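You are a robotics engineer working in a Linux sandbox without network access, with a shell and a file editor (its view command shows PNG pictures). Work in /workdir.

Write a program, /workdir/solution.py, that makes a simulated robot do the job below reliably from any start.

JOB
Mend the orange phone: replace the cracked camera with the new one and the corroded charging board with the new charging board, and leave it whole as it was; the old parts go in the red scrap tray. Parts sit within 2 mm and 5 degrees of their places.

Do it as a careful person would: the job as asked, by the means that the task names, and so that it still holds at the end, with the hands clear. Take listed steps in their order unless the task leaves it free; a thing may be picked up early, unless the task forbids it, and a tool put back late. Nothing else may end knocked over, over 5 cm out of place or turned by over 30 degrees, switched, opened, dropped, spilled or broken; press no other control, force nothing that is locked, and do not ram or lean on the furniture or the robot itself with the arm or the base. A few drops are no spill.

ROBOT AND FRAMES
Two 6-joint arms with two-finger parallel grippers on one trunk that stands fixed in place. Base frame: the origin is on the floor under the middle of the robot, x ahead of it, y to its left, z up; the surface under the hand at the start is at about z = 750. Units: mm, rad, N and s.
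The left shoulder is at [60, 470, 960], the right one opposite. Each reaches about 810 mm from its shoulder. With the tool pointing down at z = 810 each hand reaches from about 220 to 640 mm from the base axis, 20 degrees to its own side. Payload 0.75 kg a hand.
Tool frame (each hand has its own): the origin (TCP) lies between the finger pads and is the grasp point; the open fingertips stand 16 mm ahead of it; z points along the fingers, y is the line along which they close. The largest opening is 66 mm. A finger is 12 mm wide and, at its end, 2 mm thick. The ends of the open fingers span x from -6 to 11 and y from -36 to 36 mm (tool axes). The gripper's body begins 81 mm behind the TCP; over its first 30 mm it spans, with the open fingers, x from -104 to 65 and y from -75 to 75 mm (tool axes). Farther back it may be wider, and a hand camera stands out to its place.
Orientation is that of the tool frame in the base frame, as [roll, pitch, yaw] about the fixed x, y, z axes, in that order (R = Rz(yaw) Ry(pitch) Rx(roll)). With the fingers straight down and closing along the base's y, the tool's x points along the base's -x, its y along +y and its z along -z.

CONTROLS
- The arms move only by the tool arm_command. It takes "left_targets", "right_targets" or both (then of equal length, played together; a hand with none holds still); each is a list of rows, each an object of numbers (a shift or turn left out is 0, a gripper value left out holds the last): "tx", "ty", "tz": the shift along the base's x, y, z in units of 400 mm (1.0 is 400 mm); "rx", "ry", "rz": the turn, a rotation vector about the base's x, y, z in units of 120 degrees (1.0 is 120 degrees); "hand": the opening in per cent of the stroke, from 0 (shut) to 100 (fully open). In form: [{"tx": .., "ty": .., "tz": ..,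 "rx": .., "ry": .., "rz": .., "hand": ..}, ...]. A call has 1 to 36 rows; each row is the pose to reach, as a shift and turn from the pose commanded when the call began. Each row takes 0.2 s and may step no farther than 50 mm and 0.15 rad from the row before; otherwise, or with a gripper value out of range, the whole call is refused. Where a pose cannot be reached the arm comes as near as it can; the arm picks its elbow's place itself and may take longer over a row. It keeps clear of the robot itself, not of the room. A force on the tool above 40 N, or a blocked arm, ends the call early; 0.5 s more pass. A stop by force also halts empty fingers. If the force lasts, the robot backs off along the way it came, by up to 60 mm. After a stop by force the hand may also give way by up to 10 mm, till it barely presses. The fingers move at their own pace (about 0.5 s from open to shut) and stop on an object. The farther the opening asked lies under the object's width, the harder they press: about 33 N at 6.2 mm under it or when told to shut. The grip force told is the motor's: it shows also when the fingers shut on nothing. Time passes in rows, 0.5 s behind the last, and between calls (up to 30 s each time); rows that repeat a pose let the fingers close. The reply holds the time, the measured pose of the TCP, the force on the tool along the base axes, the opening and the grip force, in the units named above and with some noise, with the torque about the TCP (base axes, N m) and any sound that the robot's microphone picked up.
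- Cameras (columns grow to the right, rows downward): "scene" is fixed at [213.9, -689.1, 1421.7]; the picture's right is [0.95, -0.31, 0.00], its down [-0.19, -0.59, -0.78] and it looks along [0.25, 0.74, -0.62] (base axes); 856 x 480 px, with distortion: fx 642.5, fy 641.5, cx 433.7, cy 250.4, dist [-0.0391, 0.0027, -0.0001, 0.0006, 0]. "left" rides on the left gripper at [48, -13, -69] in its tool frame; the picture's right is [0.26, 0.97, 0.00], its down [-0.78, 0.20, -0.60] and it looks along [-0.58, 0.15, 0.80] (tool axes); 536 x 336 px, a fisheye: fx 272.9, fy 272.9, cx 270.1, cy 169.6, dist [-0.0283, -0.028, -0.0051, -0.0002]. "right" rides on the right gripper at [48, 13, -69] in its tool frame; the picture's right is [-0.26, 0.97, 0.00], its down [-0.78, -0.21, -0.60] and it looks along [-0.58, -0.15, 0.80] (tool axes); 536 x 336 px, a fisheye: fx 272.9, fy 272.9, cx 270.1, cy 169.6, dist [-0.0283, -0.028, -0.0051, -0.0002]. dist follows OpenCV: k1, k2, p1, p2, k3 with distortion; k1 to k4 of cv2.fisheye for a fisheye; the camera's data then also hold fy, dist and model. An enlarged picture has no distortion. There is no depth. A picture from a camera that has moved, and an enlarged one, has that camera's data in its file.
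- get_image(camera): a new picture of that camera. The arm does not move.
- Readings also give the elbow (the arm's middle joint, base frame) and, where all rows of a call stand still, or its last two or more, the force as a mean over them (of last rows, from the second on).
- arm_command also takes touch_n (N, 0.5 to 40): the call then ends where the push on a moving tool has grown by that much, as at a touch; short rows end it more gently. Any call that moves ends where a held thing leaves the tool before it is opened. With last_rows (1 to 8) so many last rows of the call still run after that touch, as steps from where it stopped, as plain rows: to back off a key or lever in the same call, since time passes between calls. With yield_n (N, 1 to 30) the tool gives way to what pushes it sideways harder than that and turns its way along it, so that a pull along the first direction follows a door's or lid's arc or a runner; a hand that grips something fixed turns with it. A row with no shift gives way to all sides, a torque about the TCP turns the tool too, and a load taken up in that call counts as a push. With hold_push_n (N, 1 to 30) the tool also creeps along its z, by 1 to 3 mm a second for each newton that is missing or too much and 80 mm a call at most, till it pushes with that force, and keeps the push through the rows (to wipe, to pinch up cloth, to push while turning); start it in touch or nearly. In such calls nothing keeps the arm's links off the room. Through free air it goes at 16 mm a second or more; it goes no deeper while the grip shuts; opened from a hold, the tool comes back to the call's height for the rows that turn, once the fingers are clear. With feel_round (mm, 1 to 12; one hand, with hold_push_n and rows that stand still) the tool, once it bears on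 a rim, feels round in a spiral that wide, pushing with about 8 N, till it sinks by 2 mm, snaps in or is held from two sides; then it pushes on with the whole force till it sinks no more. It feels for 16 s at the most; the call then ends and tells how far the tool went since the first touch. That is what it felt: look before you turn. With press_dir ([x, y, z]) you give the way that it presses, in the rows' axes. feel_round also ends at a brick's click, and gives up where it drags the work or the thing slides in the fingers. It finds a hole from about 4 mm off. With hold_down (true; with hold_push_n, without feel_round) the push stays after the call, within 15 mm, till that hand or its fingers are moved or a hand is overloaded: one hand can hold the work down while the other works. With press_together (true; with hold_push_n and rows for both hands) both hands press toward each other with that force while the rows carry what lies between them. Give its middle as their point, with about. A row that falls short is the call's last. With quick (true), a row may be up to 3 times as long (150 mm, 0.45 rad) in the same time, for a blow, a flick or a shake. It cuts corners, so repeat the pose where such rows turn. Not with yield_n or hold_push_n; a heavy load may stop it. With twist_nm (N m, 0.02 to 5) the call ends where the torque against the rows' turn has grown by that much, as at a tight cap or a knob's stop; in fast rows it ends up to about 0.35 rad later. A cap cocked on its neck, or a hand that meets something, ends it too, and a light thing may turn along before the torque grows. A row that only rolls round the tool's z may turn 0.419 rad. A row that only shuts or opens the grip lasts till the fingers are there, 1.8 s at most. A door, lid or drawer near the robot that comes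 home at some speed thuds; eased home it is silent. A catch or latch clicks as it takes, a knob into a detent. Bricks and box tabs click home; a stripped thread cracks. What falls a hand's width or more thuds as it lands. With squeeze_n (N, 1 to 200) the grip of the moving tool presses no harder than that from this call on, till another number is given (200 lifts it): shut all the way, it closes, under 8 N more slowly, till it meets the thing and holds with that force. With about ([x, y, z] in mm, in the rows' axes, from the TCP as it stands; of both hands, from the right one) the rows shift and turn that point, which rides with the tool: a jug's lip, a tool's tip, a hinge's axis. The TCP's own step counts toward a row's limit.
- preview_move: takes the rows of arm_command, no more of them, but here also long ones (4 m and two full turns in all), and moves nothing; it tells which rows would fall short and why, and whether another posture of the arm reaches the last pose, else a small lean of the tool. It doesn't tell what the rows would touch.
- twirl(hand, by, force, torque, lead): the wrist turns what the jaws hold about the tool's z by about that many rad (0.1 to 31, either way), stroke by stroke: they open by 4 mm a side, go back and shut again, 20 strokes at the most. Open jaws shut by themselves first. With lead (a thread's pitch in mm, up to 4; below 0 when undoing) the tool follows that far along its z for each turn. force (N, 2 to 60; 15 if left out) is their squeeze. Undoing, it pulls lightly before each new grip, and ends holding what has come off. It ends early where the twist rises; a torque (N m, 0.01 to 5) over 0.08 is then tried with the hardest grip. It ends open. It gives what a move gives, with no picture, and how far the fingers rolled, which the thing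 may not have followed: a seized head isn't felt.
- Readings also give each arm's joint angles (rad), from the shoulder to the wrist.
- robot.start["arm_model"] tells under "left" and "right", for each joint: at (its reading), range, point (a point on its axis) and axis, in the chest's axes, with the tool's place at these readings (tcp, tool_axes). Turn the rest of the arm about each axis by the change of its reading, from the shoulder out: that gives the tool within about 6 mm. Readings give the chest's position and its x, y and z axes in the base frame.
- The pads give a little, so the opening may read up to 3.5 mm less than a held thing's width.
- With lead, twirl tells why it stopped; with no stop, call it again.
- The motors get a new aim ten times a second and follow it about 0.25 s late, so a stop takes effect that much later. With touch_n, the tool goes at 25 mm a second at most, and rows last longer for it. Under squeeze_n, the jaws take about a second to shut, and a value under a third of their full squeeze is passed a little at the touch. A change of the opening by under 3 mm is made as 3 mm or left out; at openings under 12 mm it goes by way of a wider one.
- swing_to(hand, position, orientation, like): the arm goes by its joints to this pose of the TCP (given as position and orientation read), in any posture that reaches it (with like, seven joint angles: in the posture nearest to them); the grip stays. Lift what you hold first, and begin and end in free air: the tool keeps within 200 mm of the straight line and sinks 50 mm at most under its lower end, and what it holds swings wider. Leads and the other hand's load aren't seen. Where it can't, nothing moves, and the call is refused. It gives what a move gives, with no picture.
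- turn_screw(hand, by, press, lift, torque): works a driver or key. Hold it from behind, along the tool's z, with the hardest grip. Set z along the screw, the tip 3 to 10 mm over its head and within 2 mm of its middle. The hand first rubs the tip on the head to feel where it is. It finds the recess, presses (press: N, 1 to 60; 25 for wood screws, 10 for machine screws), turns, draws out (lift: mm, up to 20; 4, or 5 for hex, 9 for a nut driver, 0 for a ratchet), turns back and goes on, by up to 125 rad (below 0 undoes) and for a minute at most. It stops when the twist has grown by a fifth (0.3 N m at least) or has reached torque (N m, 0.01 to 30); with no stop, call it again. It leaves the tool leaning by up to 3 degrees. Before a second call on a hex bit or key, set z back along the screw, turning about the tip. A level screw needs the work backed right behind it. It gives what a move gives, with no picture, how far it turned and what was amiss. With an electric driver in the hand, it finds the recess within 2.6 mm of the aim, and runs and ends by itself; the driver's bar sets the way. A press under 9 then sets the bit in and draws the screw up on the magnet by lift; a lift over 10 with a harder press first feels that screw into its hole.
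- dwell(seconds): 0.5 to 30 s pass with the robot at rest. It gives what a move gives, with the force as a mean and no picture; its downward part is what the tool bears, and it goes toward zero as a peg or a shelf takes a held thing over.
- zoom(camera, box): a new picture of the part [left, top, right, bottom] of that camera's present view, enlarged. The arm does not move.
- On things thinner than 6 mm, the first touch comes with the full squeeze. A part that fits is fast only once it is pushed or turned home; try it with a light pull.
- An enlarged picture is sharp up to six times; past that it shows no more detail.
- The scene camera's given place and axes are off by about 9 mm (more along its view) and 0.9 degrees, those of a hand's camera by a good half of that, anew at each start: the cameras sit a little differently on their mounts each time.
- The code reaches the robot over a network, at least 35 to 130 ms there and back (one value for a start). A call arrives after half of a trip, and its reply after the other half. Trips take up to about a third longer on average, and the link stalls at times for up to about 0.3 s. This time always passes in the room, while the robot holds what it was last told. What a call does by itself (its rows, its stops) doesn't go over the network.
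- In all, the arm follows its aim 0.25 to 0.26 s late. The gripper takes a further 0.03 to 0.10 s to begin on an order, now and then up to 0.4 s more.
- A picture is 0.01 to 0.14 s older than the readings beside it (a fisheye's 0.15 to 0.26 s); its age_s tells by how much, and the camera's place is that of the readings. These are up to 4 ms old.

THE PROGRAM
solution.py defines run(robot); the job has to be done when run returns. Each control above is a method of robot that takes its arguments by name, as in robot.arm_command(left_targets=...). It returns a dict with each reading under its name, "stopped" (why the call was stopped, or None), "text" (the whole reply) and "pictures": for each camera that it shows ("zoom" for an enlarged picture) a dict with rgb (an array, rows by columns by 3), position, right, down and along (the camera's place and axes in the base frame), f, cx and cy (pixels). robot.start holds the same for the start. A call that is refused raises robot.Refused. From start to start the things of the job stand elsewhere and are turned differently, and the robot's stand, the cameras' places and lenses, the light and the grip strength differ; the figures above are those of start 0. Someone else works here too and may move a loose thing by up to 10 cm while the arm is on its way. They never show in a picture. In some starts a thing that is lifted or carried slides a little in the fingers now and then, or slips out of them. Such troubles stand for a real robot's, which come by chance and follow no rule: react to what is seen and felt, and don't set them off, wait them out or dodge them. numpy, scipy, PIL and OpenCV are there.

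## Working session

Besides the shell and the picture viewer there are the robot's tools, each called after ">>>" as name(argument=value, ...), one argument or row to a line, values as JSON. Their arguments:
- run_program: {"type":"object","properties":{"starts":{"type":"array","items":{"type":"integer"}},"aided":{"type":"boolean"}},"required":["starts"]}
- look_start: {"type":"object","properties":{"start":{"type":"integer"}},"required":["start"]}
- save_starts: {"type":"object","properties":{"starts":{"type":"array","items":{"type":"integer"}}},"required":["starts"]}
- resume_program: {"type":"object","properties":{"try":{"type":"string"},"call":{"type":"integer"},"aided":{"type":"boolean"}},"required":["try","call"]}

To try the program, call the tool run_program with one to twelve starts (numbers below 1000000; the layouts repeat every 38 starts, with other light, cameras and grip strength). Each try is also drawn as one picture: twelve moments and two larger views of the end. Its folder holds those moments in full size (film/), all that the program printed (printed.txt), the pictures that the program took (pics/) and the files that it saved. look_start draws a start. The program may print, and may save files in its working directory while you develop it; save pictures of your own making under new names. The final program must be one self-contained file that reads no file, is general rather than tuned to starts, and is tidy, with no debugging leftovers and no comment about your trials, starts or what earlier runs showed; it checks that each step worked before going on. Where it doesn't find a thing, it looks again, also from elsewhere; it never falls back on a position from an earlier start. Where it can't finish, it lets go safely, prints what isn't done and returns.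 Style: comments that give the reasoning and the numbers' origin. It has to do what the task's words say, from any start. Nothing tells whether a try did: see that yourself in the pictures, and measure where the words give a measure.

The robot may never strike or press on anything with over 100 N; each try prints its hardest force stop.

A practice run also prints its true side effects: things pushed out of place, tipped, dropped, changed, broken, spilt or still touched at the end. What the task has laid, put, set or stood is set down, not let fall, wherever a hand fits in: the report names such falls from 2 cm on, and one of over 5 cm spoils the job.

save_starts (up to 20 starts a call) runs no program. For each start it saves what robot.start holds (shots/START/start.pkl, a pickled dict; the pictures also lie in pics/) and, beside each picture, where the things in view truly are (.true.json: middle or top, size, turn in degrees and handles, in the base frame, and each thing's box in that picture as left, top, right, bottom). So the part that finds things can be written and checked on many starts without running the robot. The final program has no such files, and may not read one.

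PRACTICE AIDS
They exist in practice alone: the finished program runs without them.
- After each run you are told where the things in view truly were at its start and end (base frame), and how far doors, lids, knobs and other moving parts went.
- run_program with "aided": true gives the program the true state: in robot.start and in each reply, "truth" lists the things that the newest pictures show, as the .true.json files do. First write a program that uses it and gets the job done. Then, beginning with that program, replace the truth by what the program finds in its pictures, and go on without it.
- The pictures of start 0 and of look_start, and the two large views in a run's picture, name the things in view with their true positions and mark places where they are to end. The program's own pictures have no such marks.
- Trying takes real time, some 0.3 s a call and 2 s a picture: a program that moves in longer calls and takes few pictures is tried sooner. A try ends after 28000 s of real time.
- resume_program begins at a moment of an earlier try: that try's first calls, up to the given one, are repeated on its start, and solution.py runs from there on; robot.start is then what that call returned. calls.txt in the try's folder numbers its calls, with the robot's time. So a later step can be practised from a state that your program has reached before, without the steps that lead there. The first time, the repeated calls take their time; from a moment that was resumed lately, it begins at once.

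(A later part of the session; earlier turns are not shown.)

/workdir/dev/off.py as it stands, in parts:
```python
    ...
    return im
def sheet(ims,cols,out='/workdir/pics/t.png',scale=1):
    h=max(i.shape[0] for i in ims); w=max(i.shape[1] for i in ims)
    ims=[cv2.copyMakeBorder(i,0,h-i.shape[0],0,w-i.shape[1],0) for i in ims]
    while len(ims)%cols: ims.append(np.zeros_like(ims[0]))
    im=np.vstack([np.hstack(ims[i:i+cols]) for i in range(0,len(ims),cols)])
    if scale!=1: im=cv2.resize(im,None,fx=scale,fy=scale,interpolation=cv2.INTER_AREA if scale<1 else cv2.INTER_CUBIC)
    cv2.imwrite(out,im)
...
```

```bash
cd /workdir; sed -n 900,1330p solution.py
```

```text
        """The readings along straight lines through these poses, bent inward where the arm is too short."""
        path, now, q = [], self.tool, self.q
        for goal in goals:
            change = gap(goal, now)
            count = int(np.ceil(max(norm(change[:3]) / pace, norm(change[3:]) / 0.08, 1)))
            for k in range(1, count + 1):
                tool = shifted(now, change * k / count)
                reach = self.reach(tool)
                q = self.solve(shifted(tool, unit(reach) * min(0, FULL_REACH - norm(reach))), q)
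                if q is None or q[2] < ELBOW_LEAST - 0.15:
                    raise Mishap("a place is out of the arm's reach")
                path.append(q)
            now = goal
        return path

    def move(self, *goals, pace=25.0, opening=None, free=True):
        """Go along straight lines through these poses, pace mm a row."""
        self.follow(self.path(goals, pace), opening, free)

    def slant(self):
        """The way the tool goes, for each mm of height, when the shoulder alone turns."""
        way = self.truly(self.q)[1][:, 1]
        return way / way[2]

    def settle(self, goal, within, tries, slanted=False, free=True):
        """Nudge the joints till the tool is within these bounds (mm, rad) of the goal.

        Every joint that is moved misses a little, so as few as will do are moved. With slanted,
        what counts sideways is how far the tool is from the shoulder's arc through the goal.
        """
        measure = np.eye(6)
        measure[:2, 2] = -self.slant()[:2] * slanted
        measure /= within[:, None]
        for attempt in range(tries + 1):
            tool, jacobian = self.truly(self.q)
            miss, jacobian = measure @ gap(goal, tool), measure @ jacobian
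            if abs(miss).max() < 1 or attempt == tries:
                return abs(miss).max() < 1
            scatter = inv(self.forward(self.q)[1]) * SCATTER
            options = []
            for pattern in range(1, 64):
                chosen = [j for j in range(6) if pattern >> j & 1]
                step = np.zeros(6)
                step[chosen] = np.linalg.lstsq(jacobian[:, chosen], miss, rcond=None)[0]
                cost = norm(miss - jacobian @ step) ** 2 + norm(jacobian[:, chosen] @ scatter[chosen]) ** 2
                options.append((cost, pattern, step))
            self.follow([self.q + min(options)[2]], free=free, least=1e-4)

    def sink(self, depth):
        """Go down by the shoulder alone: the other joints stick, so the tool cannot stray sideways."""
        turn = -np.eye(6)[1] * depth / self.truly(self.q)[1][2, 1]
        self.follow([self.q + share * turn for share in (0.35, 0.7, 1)], free=False, least=1e-4)

    def bear(self, forces):
        """Push straight down with the fingertips, harder step by step (N), till a snap is heard.

        The joints' known stiffness gives the force far better than the readings do.
        """
        q, snaps = self.q, self.sounds.count("snap")
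        tool, jacobian = self.truly(q)
        give = jacobian.T @ np.r_[0, 0, -1, np.cross(tool[:3, :3] @ TIPS, (0, 0, -1))] / STIFFNESS
        band = self.lead(1) - self.lead(0)
        for force in forces:
            aim = q + force * give + self.lead(np.clip(force * give / band, -1, 1))
            self.send([(self.aim + aim) / 2] + [aim] * 3)
            if self.sounds.count("snap") > snaps:
                return
        self.send([(self.aim + self.q + self.lead(0)) / 2] + [self.q + self.lead(0)] * 2)


# ---------------------------------------------------------------- looking with a hand

# Boxes of the hand camera's picture; the fingertips are near column 268, row 105.
WIDE, MIDDLE = [70, 20, 470, 280], [120, 10, 420, 200]
SWING_HEIGHT = 125.0  # a swing may dip by 50 mm, and the fingertips must still clear the phone


def facing(heading, lean=0.0):
    """The tool's axes with the fingers down, or leaning so that they point a little ahead."""
    return rot((0, 0, heading)) @ rot((0, -lean, 0)) @ DOWN


class Hand(Arm):
    """An arm that tells from its camera where its tool truly is."""

    def __init__(self, robot, side, sounds):
        super().__init__(robot, side, sounds)
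        picture = robot.start["pictures"][side]
        self.centre, self.f = (picture["cx"], picture["cy"]), picture["f"]
        self.size = np.array(picture["rgb"].shape[1::-1])
        self.sign = 1 if side == "left" else -1
        self.looked = None  # the tool's pose at the last look
        self.calibrated = False

    def view(self, box):
        """An enlarged picture, which unlike the fisheye's own has no distortion."""
        reply = self.robot.zoom(camera=self.side, box=box)
        self.listen(reply)
        view = View(reply["pictures"]["zoom"])
        self.attach([view])
        return view

    def attach(self, views):
        """Give the views the poses of the camera and the fingers, as these are now believed to be."""
        for view in views:
            view.pose, view.fingers = self.tool @ self.mount, (finger_shape(self.opening), self.tool)

    def box(self, point, radius):
        """The part of the fisheye's picture that shows this much round a point."""
        ray = carry(inv(self.tool @ self.mount), point)
        half = np.clip(self.f * radius / norm(ray), 90, 150) * np.array([1, 0.7])
        middle = np.clip(self.centre + self.f * unit(ray[:2]) * np.arccos(unit(ray)[2]), half, self.size - half)
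        return [int(v) for v in np.r_[middle - half, middle + half]]

    def park(self):
        """Rise clear of the bench and go to the robot's side, out of the other arm's way."""
        if self.tool[2, 3] < SWING_HEIGHT:
            self.move(shifted(self.tool, (0, 0, SWING_HEIGHT - self.tool[2, 3])))
        self.swing(pose((300, 300 * self.sign, 1050), DOWN))

    def enter(self, point):
        """Swing in over the bench and come down to where the grid round this point shows well."""
        high, low = self.gaze(point, SWING_HEIGHT, 0), self.gaze(point, 80, 0)
        q = None if high is None or low is None else self.solve(high)
        if q is None:
            raise Mishap("a place is out of the arm's reach")
        self.swing(self.forward(q)[0])
        self.move(low)
        self.looked = None
        if not self.calibrated:
            self.calibrate()

    def calibrate(self):
        """Find where the camera sits on the hand from the outline of the fingers."""
        corner = pose(self.mount[:3, 3])
        ahead = inv(self.mount) @ corner
        sightings = []
        for opening in (40, STROKE):
            self.fingers(opening)
            for box in (WIDE, MIDDLE):
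                sightings.append((self.view(box), ahead, finger_edges(self.opening).moved(inv(corner))))
        found, share = fit_edges(sightings, spread((6, 4, 5), 0.5))
        if share < 0.7:
            raise Mishap("the fingers do not stand out from what is behind them")
        self.mount, self.calibrated = inv(ahead @ found @ inv(corner)), True

    def align(self, views, tool, edges, scene, sigma, search=True):
        """Fit the tool's pose, from a guess, to these edges: the pose and the share of them seen."""
        self.rest = gap(tool, self.modelled(self.q, self.errors)[0])
        self.attach(views)
        shown = [seen_edges(view, scene + [view.fingers], edges).moved(inv(tool)) for view in views]
        found, share = fit_edges([(view, inv(self.mount), seen) for view, seen in zip(views, shown)], sigma, search)
        return tool @ inv(found), share * min(1, sum(map(len, shown)) / 60)

    def locate(self, fixed, scene, boxes):
        """Look, and correct the tool's pose by the mat's grid and the things that stand fast."""
        views, guess = [self.view(box) for box in boxes], self.tool
        things = Edges.join(shape.edges.moved(place) for shape, place in fixed)
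        edges = Edges.join([things, grid_edges(guess[:2, 3], 70 + guess[2, 3])])
        tool, share = guess, 0
        if self.looks:  # the farther the hand has come since the last look, the more it may be off
            way = np.inf if self.looked is None else norm(gap(guess, self.looked) / spread(50, 15))
            tool, share = self.align(views, guess, edges, scene, spread(1, 0.35) * min(1 + way, 4.5))
        # The bare readings may be 12 mm and 10 degrees off. A right fit shows about 0.8 of the edges, a wrong one 0.4.
        for sought, sigma in ((edges, spread(6, 2.5)), (things, spread(8, 3)), (edges, spread(6, 5))):
            if share < (0.6 if self.looks else 0.75):
                rough, _ = self.align(views, guess, sought, scene, sigma)
                other = self.align(views, rough, edges, scene, spread(2, 0.7))
                tool, share = other if other[1] > share + 0.08 else (tool, share)
        if norm(tool[:3, 3] - guess[:3, 3]) > 0.7:  # other edges are hidden from there
            tool, share = self.align(views, tool, edges, scene, spread(1, 0.35), False)
        if share < (0.45 if self.looks else 0.6):
            self.rest = gap(guess, self.modelled(self.q, self.errors)[0])
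            raise Mishap("the mat's grid is not to be seen")
        self.learn(tool)
        self.looked = tool
        self.attach(views)
        return views

    def gaze(self, point, height, turn):
        """A pose, the fingertips at this height, from which the point shows between the fingers.

        The hand faces the point from the shoulder's side, or from this far round it.
        """
        toward = point - self.shoulder
        axes = facing(np.arctan2(toward[1], toward[0]) + turn)
        camera = self.mount[:3, 3]
        drop = height - point[2] + TIP - camera[2]
        for slope in np.arange(0.6, 1.5, 0.1):  # ahead over down; the tips themselves are at 0.5
            tool = pose(point - axes @ (camera + drop * np.array([-slope, -camera[1] / 85, 1])), axes)
            if np.isfinite(self.strain(tool)):
                return tool
        return None


# ---------------------------------------------------------------- the parts and how they are held

class Grip:
    """A way to hold a part: the frame between the fingertips and the tool's pose, in the part's frame."""

    def __init__(self, frame, width, lean, cost):
        self.frame, self.width, self.cost = frame, width, cost
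        self.opening = min(STROKE, width + 7)
        self.shut = width - 8  # gives the full squeeze; fingers that shut farther would fling a part that slips
        # A leaning fingertip holds near its lower corner, and that corner must not go any deeper.
        axes = facing(0, lean)
        touch = axes @ (TIPS + (0.14 * lean / DEG, 0, 0))
        self.tool = frame @ pose((-touch[0], 0, -(axes @ (TIPS + (5, 0, 0)))[2]), axes)


class Part:
    """A thing of the job and where it was last seen."""

    def __init__(self, name, shape, sides=(), least=0.65):
        """Each of the sides to hold it by is (x, y, z, yaw, width, cost). Least is the share of edges that shows it."""
        self.name, self.shape, self.least = name, shape, least
        # Each 6 degrees of lean give the arm 20 mm more reach; the most leaves little of a fingertip to hold with.
        self.grips = [Grip(flat(x, y, z, (yaw + flip) * DEG), width, lean * DEG, cost + 12 * (lean > 24))
                      for x, y, z, yaw, width, cost in sides for flip in (0, 180) for lean in range(0, 31, 6)]
        self.place = None
        self.sure = False  # it has been measured where it lies
        self.sightings = []  # (share of edges, pose) while it is being sought

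    def accept(self):
        """Take the best sighting for the part's place."""
        if not self.sightings:
            raise Trouble(f"the {self.name} is nowhere to be seen")
        self.place, self.sure, self.sightings = max(self.sightings, key=lambda s: s[0])[1], True, []

    @property
    def middle(self):
        return carry(self.place, self.shape.foot)

    def agrees(self, place, other, mm):
        """Whether two poses of the part differ by less than this, in shift and in the turn of its rim."""
        foot = pose(self.shape.foot)
        miss = gap(place @ foot, other @ foot)
        return norm(miss[:3]) < mm and norm(miss[3:]) * self.shape.radius < mm


# The tips go to about 2 mm over a part's underside, so they stay clear of what it lies on. The
# first sides are those that leave room in the phone; the others serve where these are blocked.
BACK_SIDES = [(0, 0, 35.3, 0, 64, 0), (-25, 0, 35.3, 0, 64, 4), (25, 0, 35.3, 0, 64, 4)]
BATTERY_SIDES = [(-5, 0, 35, 0, 54, 0), (-22, 0, 35, 0, 54, 4), (12, 0, 35, 0, 54, 4), (-5, 0, 35, 90, 62, 5)]
SPEAKER_SIDES = [(-50.7, 0, 35, 0, 58, 0), *((-50.7, y, 35, 90, 26, 4 + abs(y) / 10) for y in (0, -18, 18))]
COVER_SIDES = [(46, 0, 35, 0, 58, 0), *((46, y, 35, 90, 36, 4 + abs(y) / 10) for y in (0, -18, 18))]
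CAMERA_SIDES = [(51, 17, 34.4, 0, 12, 0), (51, 17, 34.4, 90, 12, 1)]
BOARD_SIDES = [(-48, 0, 34.4, 0, 20, 0)]  # by its steel can


# ---------------------------------------------------------------- the job

ASIDE, BETWEEN, SCRAP, SEAT = "aside", "down on the way", "in the scrap tray", "in the phone"
TRAY_FLOOR, PAD, PEDESTAL = 4.0, 2.4, 11.0  # heights; the new parts wait on pedestals on a pad
LEVELS = (0.0, PAD, PEDESTAL)
CLEARLY = 0.73  # from two sides a part shows 0.8 to 1 of its edges, and what only resembles it 0.3 to 0.7
NEAR = spread((0.8, 0.6, 1.5), (0.8, 0.8, 0.5))
ROUND = spread((1.6, 1.6, 0.8), 1.5)  # of the fingers round a part, whose sides are 3 mm high
FINE = spread((0.3, 0.3, 0.9), (0.5, 0.5, 0.25))  # a seat draws a part in from 1.4 mm and 1 degree
BENCH = ((450, -120), (450, 30), (450, -270), (330, -120), (330, 100), (330, -330), (570, -150))  # places to look at
VOTES = 4  # the most that old pictures count for or against bare mat, since things may be moved
GATE = 65.0  # this far from the phone's middle line a load is clear of its side
RELAY = 5.0  # what it is worth, in an arm's strain, not to set a part down on the way


class Job:
    def __init__(self, robot):
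        self.robot = robot
        self.sounds = []  # a part "snap"s as it clicks in and "pop"s as it comes out
        self.unexplained = 0  # pops that no pressing has undone
        self.hands = Hand(robot, "right", self.sounds), Hand(robot, "left", self.sounds)
        self.hand = None  # the one at work; the other is parked
        self.back = Part("phone back", BACK, BACK_SIDES)
        self.battery = Part("battery", BATTERY, BATTERY_SIDES, 0.55)
        self.speaker = Part("speaker housing", SPEAKER, SPEAKER_SIDES, 0.55)
        self.cover = Part("mainboard cover", COVER, COVER_SIDES, 0.55)
        self.old_camera = Part("cracked camera", CAMERA, CAMERA_SIDES, 0.55)
        self.new_camera = Part("new camera", CAMERA, CAMERA_SIDES)
        self.old_board = Part("corroded charging board", BOARD, BOARD_SIDES, 0.42)
        self.new_board = Part("new charging board", BOARD, BOARD_SIDES, 0.55)
        self.tray = Part("scrap tray", TRAY, least=0.55)
        self.lids = [self.back, self.battery, self.speaker, self.cover]  # what has to come off first, in this order
        self.parts = [*self.lids, self.old_camera, self.old_board, self.new_camera, self.new_board, self.tray]
        self.phone = None  # the pose of the phone, and so of every part that sits in it
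        self.load = self.grip = self.hold = None  # the part in the hand, and its pose in the tool's frame
        self.mat = np.zeros((600, 600), int)  # the pictures' votes for bare mat, in squares of 2 mm

    # -- looking

    def scene(self, without=None):
        """The models of all that is known, as (shape, pose)."""
        if self.load:
            self.load.place = self.hand.tool @ self.hold
        things = [(part.shape, part.place) for part in self.parts if part.place is not None and part is not without]
        return things + [(shape, self.phone) for shape in (HOLDER, CHASSIS) if self.phone is not None]

    def look(self, point=None, radius=0.0):
        """Take a wide picture, and a closer one of what lies round a point, and locate the hand by them."""
        boxes = [WIDE] if point is None else [WIDE, self.hand.box(point, radius + 10)]
        scene = self.scene()
        views = self.hand.locate([thing for thing in scene if thing[1] is self.phone], scene, boxes)
        ground = lattice(views[0].pose[:3, 3] * (1, 1, 0), 260, 2)
        colours = views[0].without(scene + [views[0].fingers])[views[0].cells(carry(inv(views[0].pose), ground))]
        self.mat[self.squares(ground)] += np.where(is_mat(colours), 2, -1) * np.isfinite(colours[:, 0])
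        self.mat = np.clip(self.mat, -VOTES, VOTES)
        return views

    @staticmethod
    def squares(points):
        return tuple(np.moveaxis(np.clip((points[..., :2] + (200, 600)) / 2, 0, 599).astype(int), -1, 0))

    def use(self, hand):
        """Bring this hand over the mat, after parking the other."""
        if hand is self.hand:
            return
        if self.hand:
            self.hand.park()
            if not hand.looks:  # both arms stand on one base
                hand.errors[6:12] = self.hand.errors[6:12]
        self.hand = hand
        middle = np.array(BENCH[0] + (0,)) if self.phone is None else self.phone[:3, 3]
        for x, y in ((-80, 50), (-20, 80), (-120, 0), (-120, 100), (-80, -80), (0, 200), (-120, -200)):
            try:
                hand.enter(middle + (x, y * hand.sign, 0))
                self.look()
                return
            except Mishap as mishap:
                print(f"Looking from elsewhere: {mishap}")
        raise Trouble(f"the {hand.side} hand does not find the mat")

    def watch(self, point, radius, height, turn):
        """Look at a point from this height and side, with either hand. No views if that fails."""
        for hand in sorted(self.hands, key=lambda hand: hand is not self.hand):
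            if hand.gaze(point, height, turn * DEG) is not None:
                self.use(hand)
                tool = hand.gaze(point, height, turn * DEG)
                try:
                    if tool is not None:
                        self.travel(tool, STROKE)
                        return self.look(point, radius)
                except Mishap as mishap:
                    print(f"Looking from elsewhere: {mishap}")
                    break
        return []

    def taken(self, part, place):
        """Whether this place is that of the part's twin: the old and the new look alike."""
        return any(other.shape is part.shape and other is not part and other.place is not None
                   and norm((carry(place, part.shape.foot) - other.middle)[:2]) < 9 for other in self.parts)

    def rests(self, part, place):
        """Whether the part could lie like this: not sunk into other things, nor higher over them than a pedestal."""
        if self.phone is None or part is self.tray:  # the holder is not known yet, and things lie in the tray
            return True
        sole, middle = carry(place, part.shape.sole), carry(place, part.shape.foot)
        relief = Relief(self.scene(part), middle)
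        core = middle + 0.6 * (sole - middle)  # its rim may be under the phone
        return (core[:, 2] < relief(core) - 3).mean() < 0.25 and relief.gap(sole) < PEDESTAL + 3

    def spot(self, part, views, middle, radius):
        """The places, best first, at which these pictures seem to show the part."""
        shape, scene, fallen = part.shape, self.scene(part), part.place is not None and part is not self.tray
        raised = BACK.foot[2] if self.phone is None else PEDESTAL if part.place is None and part.grips else 0.0
        sigma = spread((2.5, 2.5, 0.5), (0.5, 0.5, 3 + 50 / shape.radius)) + spread((0, 0, 2), (5, 5, 0)) * fallen

        def plausible(view, place):
            if part is self.tray:  # its outline alone is too like the pad's
                floor = view.pixels(carry(inv(view.pose) @ place, 0.7 * shape.sole))
                return is_red(view.sample(floor[None])).mean() > 0.3
            return not self.taken(part, place)

        found = []
        for view in views:
            places = likely_places(view, shape, middle, radius, Relief(scene, middle), raised, fallen)
            for score, place in [p for p in places if plausible(view, p[1])][:5]:
                place, share = measure(views, scene, shape, place, sigma)
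                if share > part.least - 0.05 and score > 0.35:
                    found.append((score + share, place))
        return [place for _, place in sorted(found, key=lambda f: -f[0])]

    def inspect(self, part, place):
        """Measure a part from two sides, which also gives its height. True if it is clearly, or still, there."""
        shape, views = part.shape, []
        middle = carry(place, shape.foot)
        for turn in (-25, 25, 0, -50):
            if len(views) < 2:
                views += self.watch(middle, shape.radius + 10, max(middle[2] + 25, 50, 1.2 * shape.radius), turn)[-1:]
        if not views:
            return False
        scene = self.scene(part)
        guesses = [place] + self.spot(part, views[:1], middle, 25)[:2] + self.spot(part, views[1:], middle, 25)[:1]
        sight = middle - views[0].pose[:3, 3]
        guesses += [shifted(guess, sight * (level - carry(guess, shape.foot)[2]) / sight[2])
                    for guess in guesses[1:2] for level in (0, PEDESTAL) if part.grips and middle[2] < 15]
        sigma = spread(2, (4, 4, 3 + 30 / shape.radius))
        place, share = max((measure(views, scene, shape, guess, sigma) for guess in guesses), key=lambda m: m[1])
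        if share < 0.85:  # a steep tilt takes a second go
            place, share = max((place, share), measure(views, scene, shape, place, sigma), key=lambda m: m[1])
        # Nearly level and nearly at the height of something to lie on means that it lies on that.
        middle = carry(place, shape.foot)
        levels = (0,) if part is self.tray else (*LEVELS, Relief(scene, middle)(middle))
        level = min(levels, key=lambda level: abs(level - middle[2]))
        if part is self.tray or abs(level - middle[2]) < 1.4 and tilt_of(place) < 1.3 / shape.radius and level < 20:
            place = flat(*middle[:2], level, yaw_of(place)) @ pose(-shape.foot)
            place, level_share = measure(views, scene, shape, place, spread((1, 1, 0.01), (0.01, 0.01, 2)))
            share = level_share if part is self.tray else max(share, level_share)
        if shape is CAMERA:  # it looks the same from all four sides, so it has turned least
            before = yaw_of(self.phone if part.place is None else part.place)
            quarters = np.round((before - yaw_of(place)) / (np.pi / 2))
            place = place @ flat(*shape.foot, quarters * np.pi / 2) @ pose(-shape.foot)
        if share >= part.least and self.rests(part, place) and not self.taken(part, place):
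            part.sightings.append((share, place))
            if share >= CLEARLY or part.place is not None and part.agrees(place, part.place, 2):
                part.accept()
        return part.sure

    def search(self, parts, lookouts):
        """Look round these points, each from a given side, till all the parts are clearly seen."""
        for point, turn in lookouts:
            if not all(part.sure for part in parts):
                views = self.watch(point, 100, 100, turn)
                for part in parts:
                    if not part.sure:
                        any(self.inspect(part, place) for place in self.spot(part, views, point, 130)[:2])
        for part in parts:
            if not part.sure:
                part.accept()

    def find(self, part):
        """Find a part that is not where it was: it may have fallen, or have been moved by 10 cm."""
        middle = part.middle * (1, 1, 0)
```

```bash
cd /workdir; sed -n 1330,1768p solution.py
```

```text
        middle = part.middle * (1, 1, 0)
        ways = ((0, 0, 0), (0, 0, -45), (0, 0, 45), (-60, 0, 0), (0, -70, -40), (0, 70, 0), (50, 0, 30), (0, 0, -90))
        self.inspect(part, part.place)
        self.search([part], [(middle + (x, y, 0), turn) for x, y, turn in ways])

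    def survey(self):
        """Find the phone, and everything else that the job needs before it is opened."""
        self.hands[1].park()
        self.use(self.hands[0])
        self.search([self.back], [(np.array([x, y, 0.0]), 0) for x, y in BENCH])
        # It is clamped level, at the height of its holder.
        place = flat(*self.back.middle[:2], 0, yaw_of(self.back.place))
        views = []
        for x, turn in ((-20, -60), (20, 0), (0, -30)):
            views += self.watch(carry(place, (x, 0, BACK.top)), BACK.radius, 65, turn)
        self.phone, share = measure(views, [], BACK, place, spread((1, 1, 0.001), (0.001, 0.001, 1)))
        if share < self.back.least:
            raise Trouble("the phone does not show well enough to be measured")
        for part in [*self.lids, self.old_camera, self.old_board]:
            part.place, part.sure = self.phone, True
        around = ((-60, 140), (60, 140), (-150, 60), (-60, -140), (60, -140), (-150, -60), (-130, 200), (30, 220))
        lookouts = [(self.phone[:3, 3] + (x, y, 0), turn) for turn in (0, -35) for x, y in around]
        self.search([self.new_camera, self.new_board, self.tray], lookouts)

    def see(self, part, views=None, mm=2.5):
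        """Measure a part again where it lies; it has not changed its height."""
        views = views or self.look(part.middle, part.shape.radius)
        sigma = spread((mm, mm, 0.05), (0.05, 0.05, mm * (0.6 + 12 / part.shape.radius)))
        place, share = measure(views, self.scene(part), part.shape, part.place, sigma)
        if share >= part.least and not (part.place is self.phone and part.agrees(place, self.phone, 0.8)):
            part.place = place
        elif share < part.least and part.place is not self.phone:  # in the phone, glare on its steel can hide a part
            part.sure = False
            raise Mishap(f"the {part.name} is not where it was")

    def see_load(self, sigma=spread((0.4, 0.05, 0.25), (0.2, 0.3, 0.05))):
        """Measure how the part sits in the fingers, for it may have slid or turned between them.

        Their faces keep it centred and square, so it is free only in their plane.
        """
        part, hand, frame = self.load, self.hand, self.grip.frame
        if abs(hand.opening + 1.1 - self.grip.width) > 2:  # the pads give by 1.1 mm
            raise Mishap(f"the fingers have lost the {part.name}")
        views = self.look(carry(hand.tool, TIPS), part.shape.radius)
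        scene = self.scene(part)
        place, share = measure(views, scene, part.shape, part.place, sigma, frame)
        if share < 0.85:
            slid = measure(views, scene, part.shape, part.place, spread((3, 0.05, 1.5), (1, 7, 0.05)), frame)
            if slid[1] > share + 0.12:
                place, share = slid
        if share > 0.4:
            self.hold = inv(hand.tool) @ place
        return views

    # -- planning

    def spots(self, part, where):
        """The poses in which the part could be put there, and what each costs."""
        shape = part.shape
        if where == SEAT:
            return self.phone[None], np.zeros(1)
        if where == SCRAP:
            middle, extent, margins, turns = self.tray.middle + (0, 0, TRAY_FLOOR), (55, 5), (3, 6), 24
        else:
            middle, extent, margins, turns = self.phone[:3, 3], (255, 15), (7, 15), 12
        feet = lattice(middle, *extent)
        yaws = yaw_of(self.phone) + np.linspace(0, 2 * np.pi, turns, endpoint=False)
        places = np.repeat([flat(0, 0, 0, yaw) @ pose(-shape.foot) for yaw in yaws], len(feet), 0)
        feet = np.tile(feet, (turns, 1))
        places[:, :3, 3] += feet
        sole = np.vstack([(shape.sole - shape.foot) * size + shape.foot for size in (1, 0.7, 0.35)])
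        points, scene = carry_all(places, sole), self.scene(part)
        under, around = (Relief(scene, middle, margin)(points) - middle[2] for margin in margins)
        free, roomy = (abs(under) < 1).all(1), (abs(around) < 1).all(1)
        if where == SCRAP:  # where little of the tray is within reach, the one old part may have to go on the other
            inside, rise = ((under > -1) & (under < 6)).all(1), under.max(1)
            places[:, 2, 3] += rise
            return places[inside], (norm(feet - middle, axis=1) / 60 + 1.5 * ~roomy + 3 * rise)[inside]
        # Bare mat, and not beyond the phone, where the hand would come near the leaflet.
        bare = cv2.morphologyEx((self.mat > 0).astype(np.uint8), cv2.MORPH_CLOSE, np.ones((4, 4), np.uint8))
        bare = cv2.erode(bare, np.ones((9, 9), np.uint8))
        free &= bare[self.squares(points)].all(1) & (feet[:, 0] < middle[0] + 50)
        abreast = abs((feet - middle) @ self.phone[:3, 1])  # the way on to the phone is by its side
        cost = norm(feet - part.middle, axis=1) / 100 + 2 * ~roomy + np.maximum(GATE + 15 - abreast, 0) / 30
        if where == ASIDE:  # what both hands reach is kept free for passing parts on
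            farther = np.max([norm((feet - hand.shoulder)[:, :2], axis=1) for hand in self.hands], 0)
            cost += np.maximum(720 - farther, 0) / 30
        return places[free], cost[free]

    def costs(self, part, hand, grips, places):
        """For each grip and each pose of the part: the arm's strain, and how tight it is for the fingers."""
        exact, roomy = (Relief(self.scene(part), part.middle, margin) for margin in (0, 4))
        costs = []
        for grip in grips:
            tools = places @ grip.tool
            cost = hand.strain(tools)
            within = np.isfinite(cost)
            points = carry_all(tools[within], hand_points(grip.opening))
            # The soft arm bears a graze of 1 mm. As a last resort, a finger's sloping back may wedge a part free.
            graze, tight = np.maximum(-exact.gap(points), 0), np.clip(-roomy.gap(points), 0, 4)
            cost[within] += 8 * graze + np.select([graze > 14, graze > 1], [np.inf, 50]) + tight / 2
            costs.append(cost + grip.cost / 2)
        return np.array(costs)

    def plan(self, part, where, failed):
        """Choose hand, grip and goal. Where no one grip will do, the goal is a stop on the mat.

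        A hand and a side to hold by are liked less for each time that they have failed.
        """
        def table(places):
            return np.array([self.costs(part, hand, part.grips, places) for hand in self.hands])

        doubt = [[(hand is not self.hand) + 1.5 * sum(h is hand and (g.frame == grip.frame).all() for h, g in failed)
                  for grip in part.grips] for hand in self.hands]
        start = table(part.place[None]) + np.array(doubt)[..., None]
        goals, liking = self.spots(part, where)
        end = table(goals) + liking
        total = start + end
        if where != ASIDE and total.size and not total.min() < RELAY + start.min() + end.min():
            stops, liking = self.spots(part, BETWEEN)
            stop = table(stops)
            relayed = start + stop + liking + RELAY + (stop + end.min(2, keepdims=True)).min((0, 1))
            if relayed.min(initial=np.inf) < total.min():
                goals, total, where = stops, relayed, BETWEEN
        if not total.size or np.isinf(total.min()):
            raise Trouble(f"there is no way to take the {part.name} and put it {where}")
        hand, grip, goal = np.unravel_index(total.argmin(), total.shape)
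        return self.hands[hand], part.grips[grip], goals[goal], where

    # -- moving

    def gates(self, tools):
        """The pose beside the phone by which the load goes from the one tool pose to the other, if it has to.

        A load goes on or off the phone straight across a long side. If it slips there, it slides
        down lengthwise and stays face up; over the phone's end a narrow part rolls on its back.
        """
        middles = [carry(inv(self.phone) @ tool @ self.hold, self.load.shape.foot)[:2] for tool in tools]
        on = [(abs(middle) < CHASSIS.corners.max(0)[:2]).all() for middle in middles]
        return [shifted(tools[near], (np.copysign(GATE, middles[far][1]) - middles[near][1]) * self.phone[:3, 1])
                for near, far in ((0, 1), (1, 0)) if on[near] and not on[far]]

    def travel(self, goal, opening=None):
        """Go to a pose over whatever lies between. A load is carried low, so that it cannot fall far."""
        hand, way, stops = self.hand, [self.hand.tool], [goal]
        points, floor, clearance, pace = hand_points(max(hand.opening, opening or 0)), 55, 18, 25
        if self.load:
            points, floor, clearance, pace = np.vstack([points, carry(self.hold, self.load.shape.sole)]), 24, 9, 12
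            stops = self.gates(way + stops) + stops
        for stop in stops:  # the turn about the vertical is kept apart, so that it goes the way the wrist can
            start, turn = way[-1], heading_of(stop) - heading_of(way[-1])
            change = gap(shifted(stop, (0, 0, 0, 0, 0, -turn)), start)
            count = 1 + int(max(norm(change[:3]), 150 * abs(turn), 150 * norm(change[3:])) / pace)
            shares = np.arange(1, count + 1) / count
            way += [shifted(shifted(start, change * share), (0, 0, 0, 0, 0, turn * share)) for share in shares]
        relief = Relief(self.scene(self.load), (way[0][:3, 3] + goal[:3, 3]) / 2, pace - 2)
        points, steps = carry_all(np.array(way), points), np.arange(len(way))
        lifts = np.maximum(np.maximum(clearance - relief.gap(points), floor - points[..., 2].min(1)), 0)
        lifts = (lifts - pace * abs(steps[:, None] - steps)).max(1)  # no steeper than 45 degrees
        way = [shifted(tool, (0, 0, lift)) for tool, lift in zip(way, lifts)]
        hand.move(way[0], *way, pace=1.5 * pace, opening=opening)
        if lifts[-1] > 2:
            hand.move(goal, pace=10)

    def over(self, place, height):
        """The tool's pose that puts the load this high over a place."""
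        return shifted(place @ inv(self.hold), (0, 0, height))

    def height(self, place):
        """How high the load's middle is over where it would be at a place."""
        return (carry(self.hand.tool @ self.hold, self.load.shape.foot) - carry(place, self.load.shape.foot))[2]

    def pick(self, part, grip):
        """Take a part, looking again on the way down, and lift it clear."""
        hand = self.hand

        def over(height):
            return shifted(part.place @ grip.tool, height * part.place[:3, 2])

        self.travel(over(24), grip.opening)
        self.see(part)
        # The last way down is the shoulder's arc. It is centred where the tips pass the part's top
        # if they barely clear it, and otherwise near the end.
        depth, tight = part.shape.top - grip.frame[2, 3], grip.opening - grip.width < 5
        centred = depth if tight else 1.0
        for _ in range(4):
            hand.move(over(11), pace=5)
            self.see(part, mm=1)
            poised = shifted(over(centred), (depth + 1.5 - centred) * hand.slant())
            hand.move(poised, pace=2)
            hand.settle(poised, NEAR * (0.7 if tight else 1), 6, slanted=True)
            hand.sink(gap(hand.tool, over(0))[2])
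            # If it stays higher than this, a fingertip has landed on the part.
            if gap(hand.tool, over(0))[2] < depth - 0.8 and hand.settle(over(0), ROUND, 4, free=False):
                break
        else:
            part.sure = False
            raise Mishap(f"the fingers do not get round the {part.name}")
        before = hand.tool
        hand.fingers(grip.shut)
        if abs(hand.opening + 1.1 - grip.width) > 2:
            part.sure = False
            raise Mishap(f"the fingers have missed the {part.name}")
        # The fingers have centred the part between them and turned it square. The jolt may have
        # moved the hand, most likely after they had it.
        miss = six(inv(before @ inv(grip.tool) @ grip.frame) @ part.place @ grip.frame) * (1, 0, 1, 1, 1, 0)
        self.load, self.grip, self.hold = part, grip, inv(grip.tool) @ grip.frame @ small(miss) @ inv(grip.frame)
        jolt = abs(gap(hand.tool, before)) / 2
        self.see_load(spread((0.5 + norm(jolt[:2]), 0.1, 0.15 + jolt[2]), (0.2, 0.2, 0.1)))
        # The soft arm pulls with about 1 N for each millimetre that it lags, till the clips let go.
        low = hand.tool
        for pull in (8, 14, 22, 30):
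            hand.move(shifted(low, (0, 0, pull)), pace=pull / 8, free=False)
            if gap(hand.tool, low)[2] > 3:
                hand.move(shifted(low, (0, 0, 13)), pace=3)
                return self.see_load()
        self.let_go()
        raise Mishap(f"the {part.name} does not come out")

    def let_go(self):
        """Open the fingers and draw them up, slowly while they are beside the part."""
        self.scene()
        self.hand.fingers(self.grip.opening)
        self.load = None
        self.hand.move(*(shifted(self.hand.tool, (0, 0, z)) for z in (2, 4, 6, 9, 14, 22)))

    def lay(self, goal, where):
        """Set the load down on the mat or in the tray, and see that it lies there."""
        hand, part = self.hand, self.load
        self.travel(self.over(goal, 24))
        views = self.see_load()
        if where == SCRAP:
            before = self.tray.place
            self.see(self.tray, views)
            goal = self.tray.place @ inv(before) @ goal
        hand.move(self.over(goal, 5), pace=6)
        hand.settle(self.over(goal, 5), spread(1.2, 1), 3)
        hand.move(self.over(goal, -0.7), pace=2, free=False)
        for _ in range(3):
            if self.height(goal) > 0.8:
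                hand.sink(self.height(goal) + 0.5)
        height = self.height(goal)
        self.let_go()
        if abs(height) > 2:
            part.sure = False
            self.mat[self.squares(lattice(part.middle, 0.7 * part.shape.radius + 4, 1))] = -VOTES
            raise Mishap(f"the {part.name} has come to rest on something")
        part.place = goal
        self.see(part)

    def seat(self):
        """Set the load in its place and push it home, aiming a little differently after each failure."""
        hand, part = self.hand, self.load
        self.travel(self.over(self.phone, 11))
        for attempt, nudge in enumerate(((0, 0), (0, 0), (0.9, 0), (-0.9, 0), (0, 0.9), (0, -0.9))):
            goal, snaps = shifted(self.phone, (*nudge, 0)), hand.sounds.count("snap")
            self.see_load()
            hand.move(self.over(goal, 7), pace=2)
            hand.settle(self.over(goal, 7), NEAR, 5)
            self.see_load()
            # It meets its clips 0.8 mm over its seat, and the last way down is the shoulder's arc.
            poised = shifted(self.over(goal, 0.8), 2 * hand.slant())
            hand.move(poised, pace=1.5, free=False)
            hand.settle(poised, FINE, 10, slanted=True)
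            hand.sink(self.height(goal) + 1)
            if hand.sounds.count("snap") == snaps:
                hand.bear((5, 9) if part is self.back else (5, 9, 14, 20))  # any harder, and it slides in the fingers
            if hand.sounds.count("snap") > snaps:
                self.let_go()
                return self.confirm(part)
            self.see_load()
            # The fingers are better used on its top: the back takes a harder push than they pass on
            # by its sides, and a part that is held too deep stays up because the fingertips land first.
            rest = shifted(self.phone, (0, 0, np.clip(self.height(self.phone), 0.8, 0.8 + min(attempt, 2))))
            if (part is self.back or attempt) and part.agrees(hand.tool @ self.hold, rest, 1.3):
                self.let_go()
                if self.press(part):
                    return self.confirm(part)
                part.sure = False
                break
            hand.move(self.over(self.phone, 11), pace=2, free=False)
        raise Mishap(f"the {part.name} does not click in")

    def press(self, part):
        """Press with the shut fingertips on a part that lies in its place. True if it clicks."""
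        hand, snaps = self.hand, self.hand.sounds.count("snap")
        grips = [grip for grip in part.grips if not grip.cost]
        grip = grips[np.argmin([hand.strain(self.phone @ grip.tool) for grip in grips])]
        top = shifted(self.phone @ grip.tool, (0, 0, part.shape.top - grip.frame[2, 3]))
        self.travel(shifted(top, (0, 0, 15)), 0)
        self.look()
        hand.move(shifted(top, (0, 0, 4)), pace=3)
        hand.settle(shifted(top, (0, 0, 4)), spread(1, 1), 3)
        hand.move(shifted(top, (0, 0, -1.5)), pace=1.5, free=False)
        if hand.sounds.count("snap") == snaps:
            hand.bear((12, 20, 26, 32) if part is self.back else (9, 15, 22))
        hand.move(shifted(top, (0, 0, 20)), pace=4, free=False)
        hand.fingers(STROKE)
        return hand.sounds.count("snap") > snaps

    def confirm(self, part):
        """Check that a part which has clicked sits in its place."""
        part.place = self.phone
        self.see(part, mm=1)
        if not part.agrees(part.place, self.phone, 1.6):
            part.sure = False
            raise Mishap(f"the {part.name} sits awry")
        part.place = self.phone

    def loose(self):
        """How many parts lie in the phone unclipped: each of the six that is out accounts for one pop."""
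        out = 6 - sum(part.place is self.phone for part in self.parts)
        return self.sounds.count("pop") - self.sounds.count("snap") - out - self.unexplained

    def secure(self):
        """Press home what has popped out unasked, the last put in first. Pressing a lid presses what is under it."""
        under = {self.back: self.parts[1:], self.cover: [self.new_camera], self.speaker: [self.new_board]}
        hidden = []
        for part in (*self.lids, self.new_board, self.old_board, self.new_camera):
            if part.place is self.phone and part not in hidden:
                hidden += under.get(part, [])
                if self.loose() > 0:
                    tools = np.array([self.phone @ grip.tool for grip in part.grips])
                    self.use(min(self.hands, key=lambda hand: hand.strain(tools).min()))
                    if not self.press(part):
                        self.see(part)
                        if part.place is not self.phone:
                            part.sure = False
                            self.bring(part, SEAT)
        if self.back.place is not self.phone or self.loose() < 0:
            self.unexplained += self.loose()

    def put_down(self):
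        """Lower the load on to whatever is under it, and let go."""
        part = self.load
        sole = carry(self.hand.tool @ self.hold, part.shape.sole)
        drop = Relief(self.scene(part), sole[0]).gap(sole)
        self.hand.move(shifted(self.hand.tool, (0, 0, -drop)), pace=3, free=False)
        self.let_go()
        part.sure = False

    def recover(self):
        """After a mishap: get into free air, and put down whatever is still in the hand."""
        hand = self.hand
        if self.load:
            hand.fingers(self.grip.shut)
            if abs(hand.opening + 1.1 - self.grip.width) > 2:
                self.scene()
                self.load.sure, self.load = False, None
        if not self.load:
            hand.fingers(min(STROKE, hand.opening + 7))
        hand.move(shifted(hand.tool, (0, 0, min(8 if self.load else 25, 100 - hand.tool[2, 3]))), pace=3, free=False)
        hand.reset()
        if self.load:
            self.see_load()
            self.grip = copy.copy(self.grip)
            self.grip.tool = inv(self.hold)
            places, liking = self.spots(self.load, BETWEEN)
            costs = self.costs(self.load, hand, [self.grip], places)[0] + liking
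            self.lay(places[costs.argmin()], BETWEEN) if np.isfinite(costs).any() else self.put_down()

    def arrived(self, part, where):
        """Whether the part lies where it belongs."""
        if where == SEAT:
            return part.place is self.phone
        if where == ASIDE:
            return part.middle[2] < 1
        sole = carry(inv(self.tray.place) @ part.place, part.shape.sole)
        return bool((abs(sole) < (47, 59, TRAY.top)).all())

    def bring(self, part, where):
        """Get a part to where it belongs, taking up the work anew after each mishap."""
        shaken, failed = False, []
        for _ in range(16):
            try:
                if shaken:
                    self.recover()
                    shaken = False
                for thing in [self.tray] * (where == SCRAP) + [part]:
                    if not thing.sure:
                        self.find(thing)
                if where == SEAT:
                    self.secure()
                if self.arrived(part, where):
                    return
                hand, grip, goal, stage = self.plan(part, where, failed)
                failed.append((hand, grip))
                self.use(hand)
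                self.pick(part, grip)
                self.seat() if stage == SEAT else self.lay(goal, stage)
                failed.pop()
            except Mishap as mishap:
                print(f"Trying again: {mishap}")
                shaken = True
        raise Trouble(f"the {part.name} could not be put {where}")

    def steps(self):
        """The leaflet's order: open the phone, change the camera, change the board, close it."""
        return ([(part, ASIDE) for part in self.lids]
                + [(self.old_camera, SCRAP), (self.new_camera, SEAT), (self.old_board, SCRAP), (self.new_board, SEAT)]
                + [(part, SEAT) for part in self.lids[::-1]])

    def review(self):
        """Check the end: no part is unclipped under the back, and no one has taken an old part out of the tray."""
        if self.loose() > 0:
            self.bring(self.back, ASIDE)
            self.bring(self.back, SEAT)
        self.tray.sure = self.old_camera.sure = self.old_board.sure = False
        self.bring(self.old_camera, SCRAP)
        self.bring(self.old_board, SCRAP)

    def withdraw(self):
        """Put down what is still held, on the mat or else where it is, and take the hand away."""
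        for unload in (self.recover, self.recover, self.put_down):
            try:
                if self.load:
                    unload()
                if self.hand:
                    self.hand.park()
                return
            except Mishap as mishap:
                print(f"While withdrawing: {mishap}")


def run(robot):
    job = Job(robot)
    steps = job.steps()
    try:
        job.survey()
        while steps:
            job.bring(*steps[0])
            steps.pop(0)
        job.review()
        print("The phone is mended.")
    except (Trouble, Mishap) as trouble:
        left = "; ".join(f"{part.name} {where}" for part, where in steps) or "the last check"
        print(f"Stopped: {trouble}. Not done: {left}.")
    finally:
        job.withdraw()
```

```bash
cd /workdir; cat > dev/zs.py <<'E'
import sys,cv2,glob,numpy as np
run=sys.argv[1]; cols=int(sys.argv[2]); sel=sys.argv[3:]
fs=sorted(glob.glob(f'/workdir/runs/{run}/pics/*_zoom.png'),key=lambda f:int(f.split('/')[-1].split('_')[0]))
num=lambda f:int(f.split('/')[-1].split('_')[0])
out=[]
for s in sel:
    if '-' in s:
        p=s.split('-'); a,b=int(p[0]),int(p[1]); st=int(p[2]) if len(p)>2 else 1
        out+=[f for f in fs if a<=num(f)<=b][::st]
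    else: out+=[f for f in fs if num(f)==int(s)]
W=1500//cols; ims=[]
for f in out:
    im=cv2.imread(f); k=W/im.shape[1]; im=cv2.resize(im,None,fx=k,fy=k,interpolation=cv2.INTER_AREA)
    im=cv2.copyMakeBorder(im,0,max(0,int(W*.72)-im.shape[0]),0,W-im.shape[1],0)[:int(W*.72)]
    cv2.putText(im,str(num(f)),(4,16),0,.55,(0,255,0),2); ims.append(im)
while len(ims)%cols: ims.append(np.zeros_like(ims[0]))
cv2.imwrite('/workdir/pics/t.png',np.vstack([np.hstack(ims[i:i+cols]) for i in range(0,len(ims),cols)])); print(len(out))
E
python3 dev/zs.py 035_start29 4 505-661-5
```

```text
17
```

View /workdir/pics/t.png

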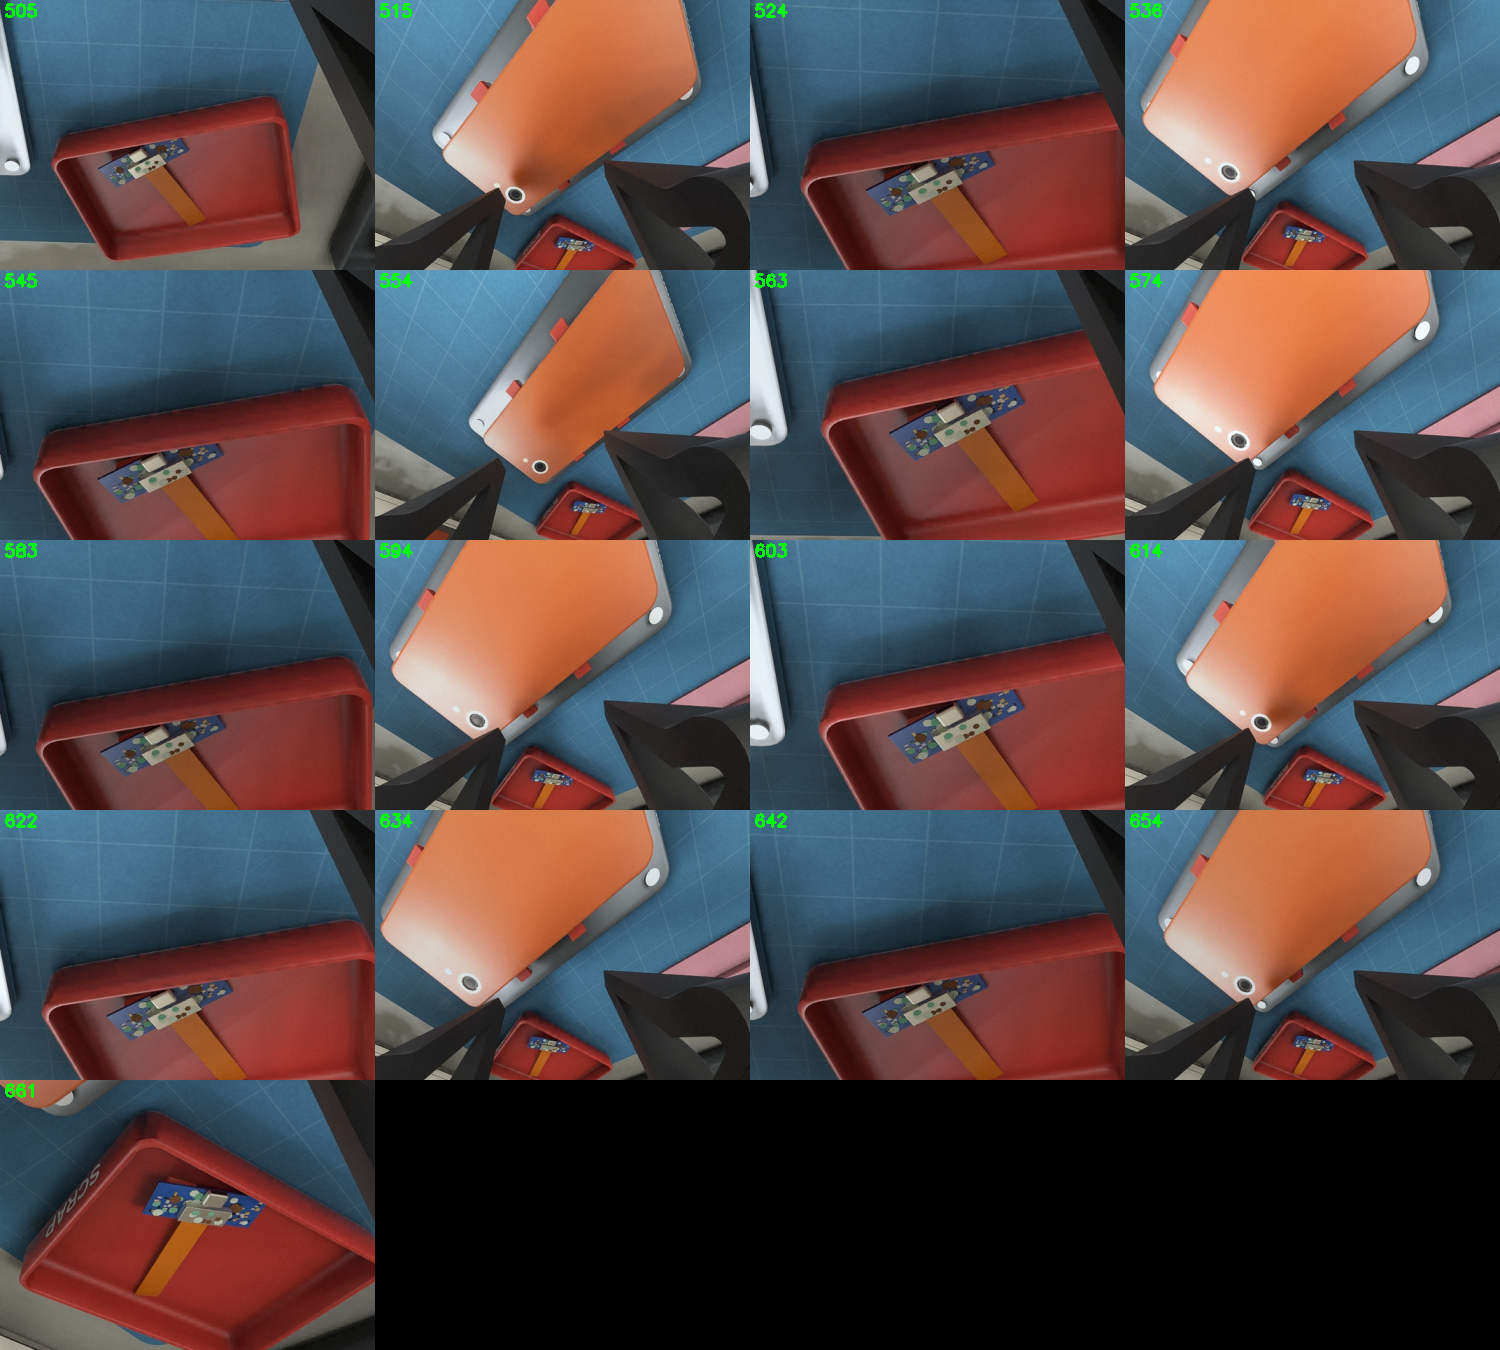

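```bash
cd /workdir; awk '$2>290 && $2<400' runs/035_start23/calls.txt | awk '{print $1,$2,$4}' | tr '\n' ';'; ls runs/035_start23/pics | grep png | tr '\n' ' ' | sed 's/_zoom.png//g'; python3 dev/zs.py 035_start23 4 255-389-4
```

```text
173 292.8 arm_command;174 292.8 zoom;175 292.9 zoom;176 303.2 arm_command;177 303.3 zoom;178 303.4 zoom;179 306.4 arm_command;180 306.5 zoom;181 306.6 zoom;182 309.1 arm_command;183 310.6 arm_command;184 312.5 arm_command;185 314.1 arm_command;186 315.6 arm_command;187 316.8 arm_command;188 316.8 zoom;189 316.9 zoom;190 320.3 arm_command;191 322.0 arm_command;192 322.1 zoom;193 322.1 zoom;194 326.1 arm_command;195 326.2 zoom;196 326.2 zoom;197 329.4 arm_command;198 331.3 arm_command;199 332.5 arm_command;200 335.0 arm_command;201 335.1 zoom;202 335.1 zoom;203 338.1 arm_command;204 339.9 arm_command;205 339.9 zoom;206 340.0 zoom;207 342.8 arm_command;208 342.9 zoom;209 342.9 zoom;210 345.1 arm_command;211 347.1 arm_command;212 348.2 arm_command;213 348.3 zoom;214 348.3 zoom;215 351.7 arm_command;216 353.4 arm_command;217 353.4 zoom;218 353.5 zoom;219 358.2 arm_command;220 359.3 arm_command;221 360.4 arm_command;222 363.6 arm_command;223 364.4 swing_to;224 367.0 arm_command;225 367.0 zoom;226 367.1 zoom;227 372.6 arm_command;228 372.6 zoom;229 372.7 zoom;230 379.5 arm_command;231 379.6 zoom;232 379.6 zoom;000_left.png 000_right.png 000_scene.png 006 007 009 010 011 014 015 018 019 021 022 025 026 029 030 032 033 036 037 041 042 046 047 050 051 054 055 058 059 062 063 066 067 069 070 078 079 083 084 086 087 093 094 097 098 100 101 110 111 115 116 118 119 125 126 129 130 132 133 138 139 142 143 146 147 152 153 156 157 159 160 164 165 169 170 172 173 179 180 182 183 186 187 191 192 200 201 203 204 207 208 210 211 218 219 223 224 226 227 232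 233 237 238 240 241 245 246 249 250 258 259 261 262 265 266 270 271 274 275 277 278 281 282 286 287 290 291 294 295 298 299 302 303 306 307 311 312 314 315 317 318 320 321 325 326 329 330 333 334 337 338 340 341 345 346 349 350 353 354 357 358 360 361 364 365 367 368 371 372 376 377 380 381 384 385 388 389 17
```

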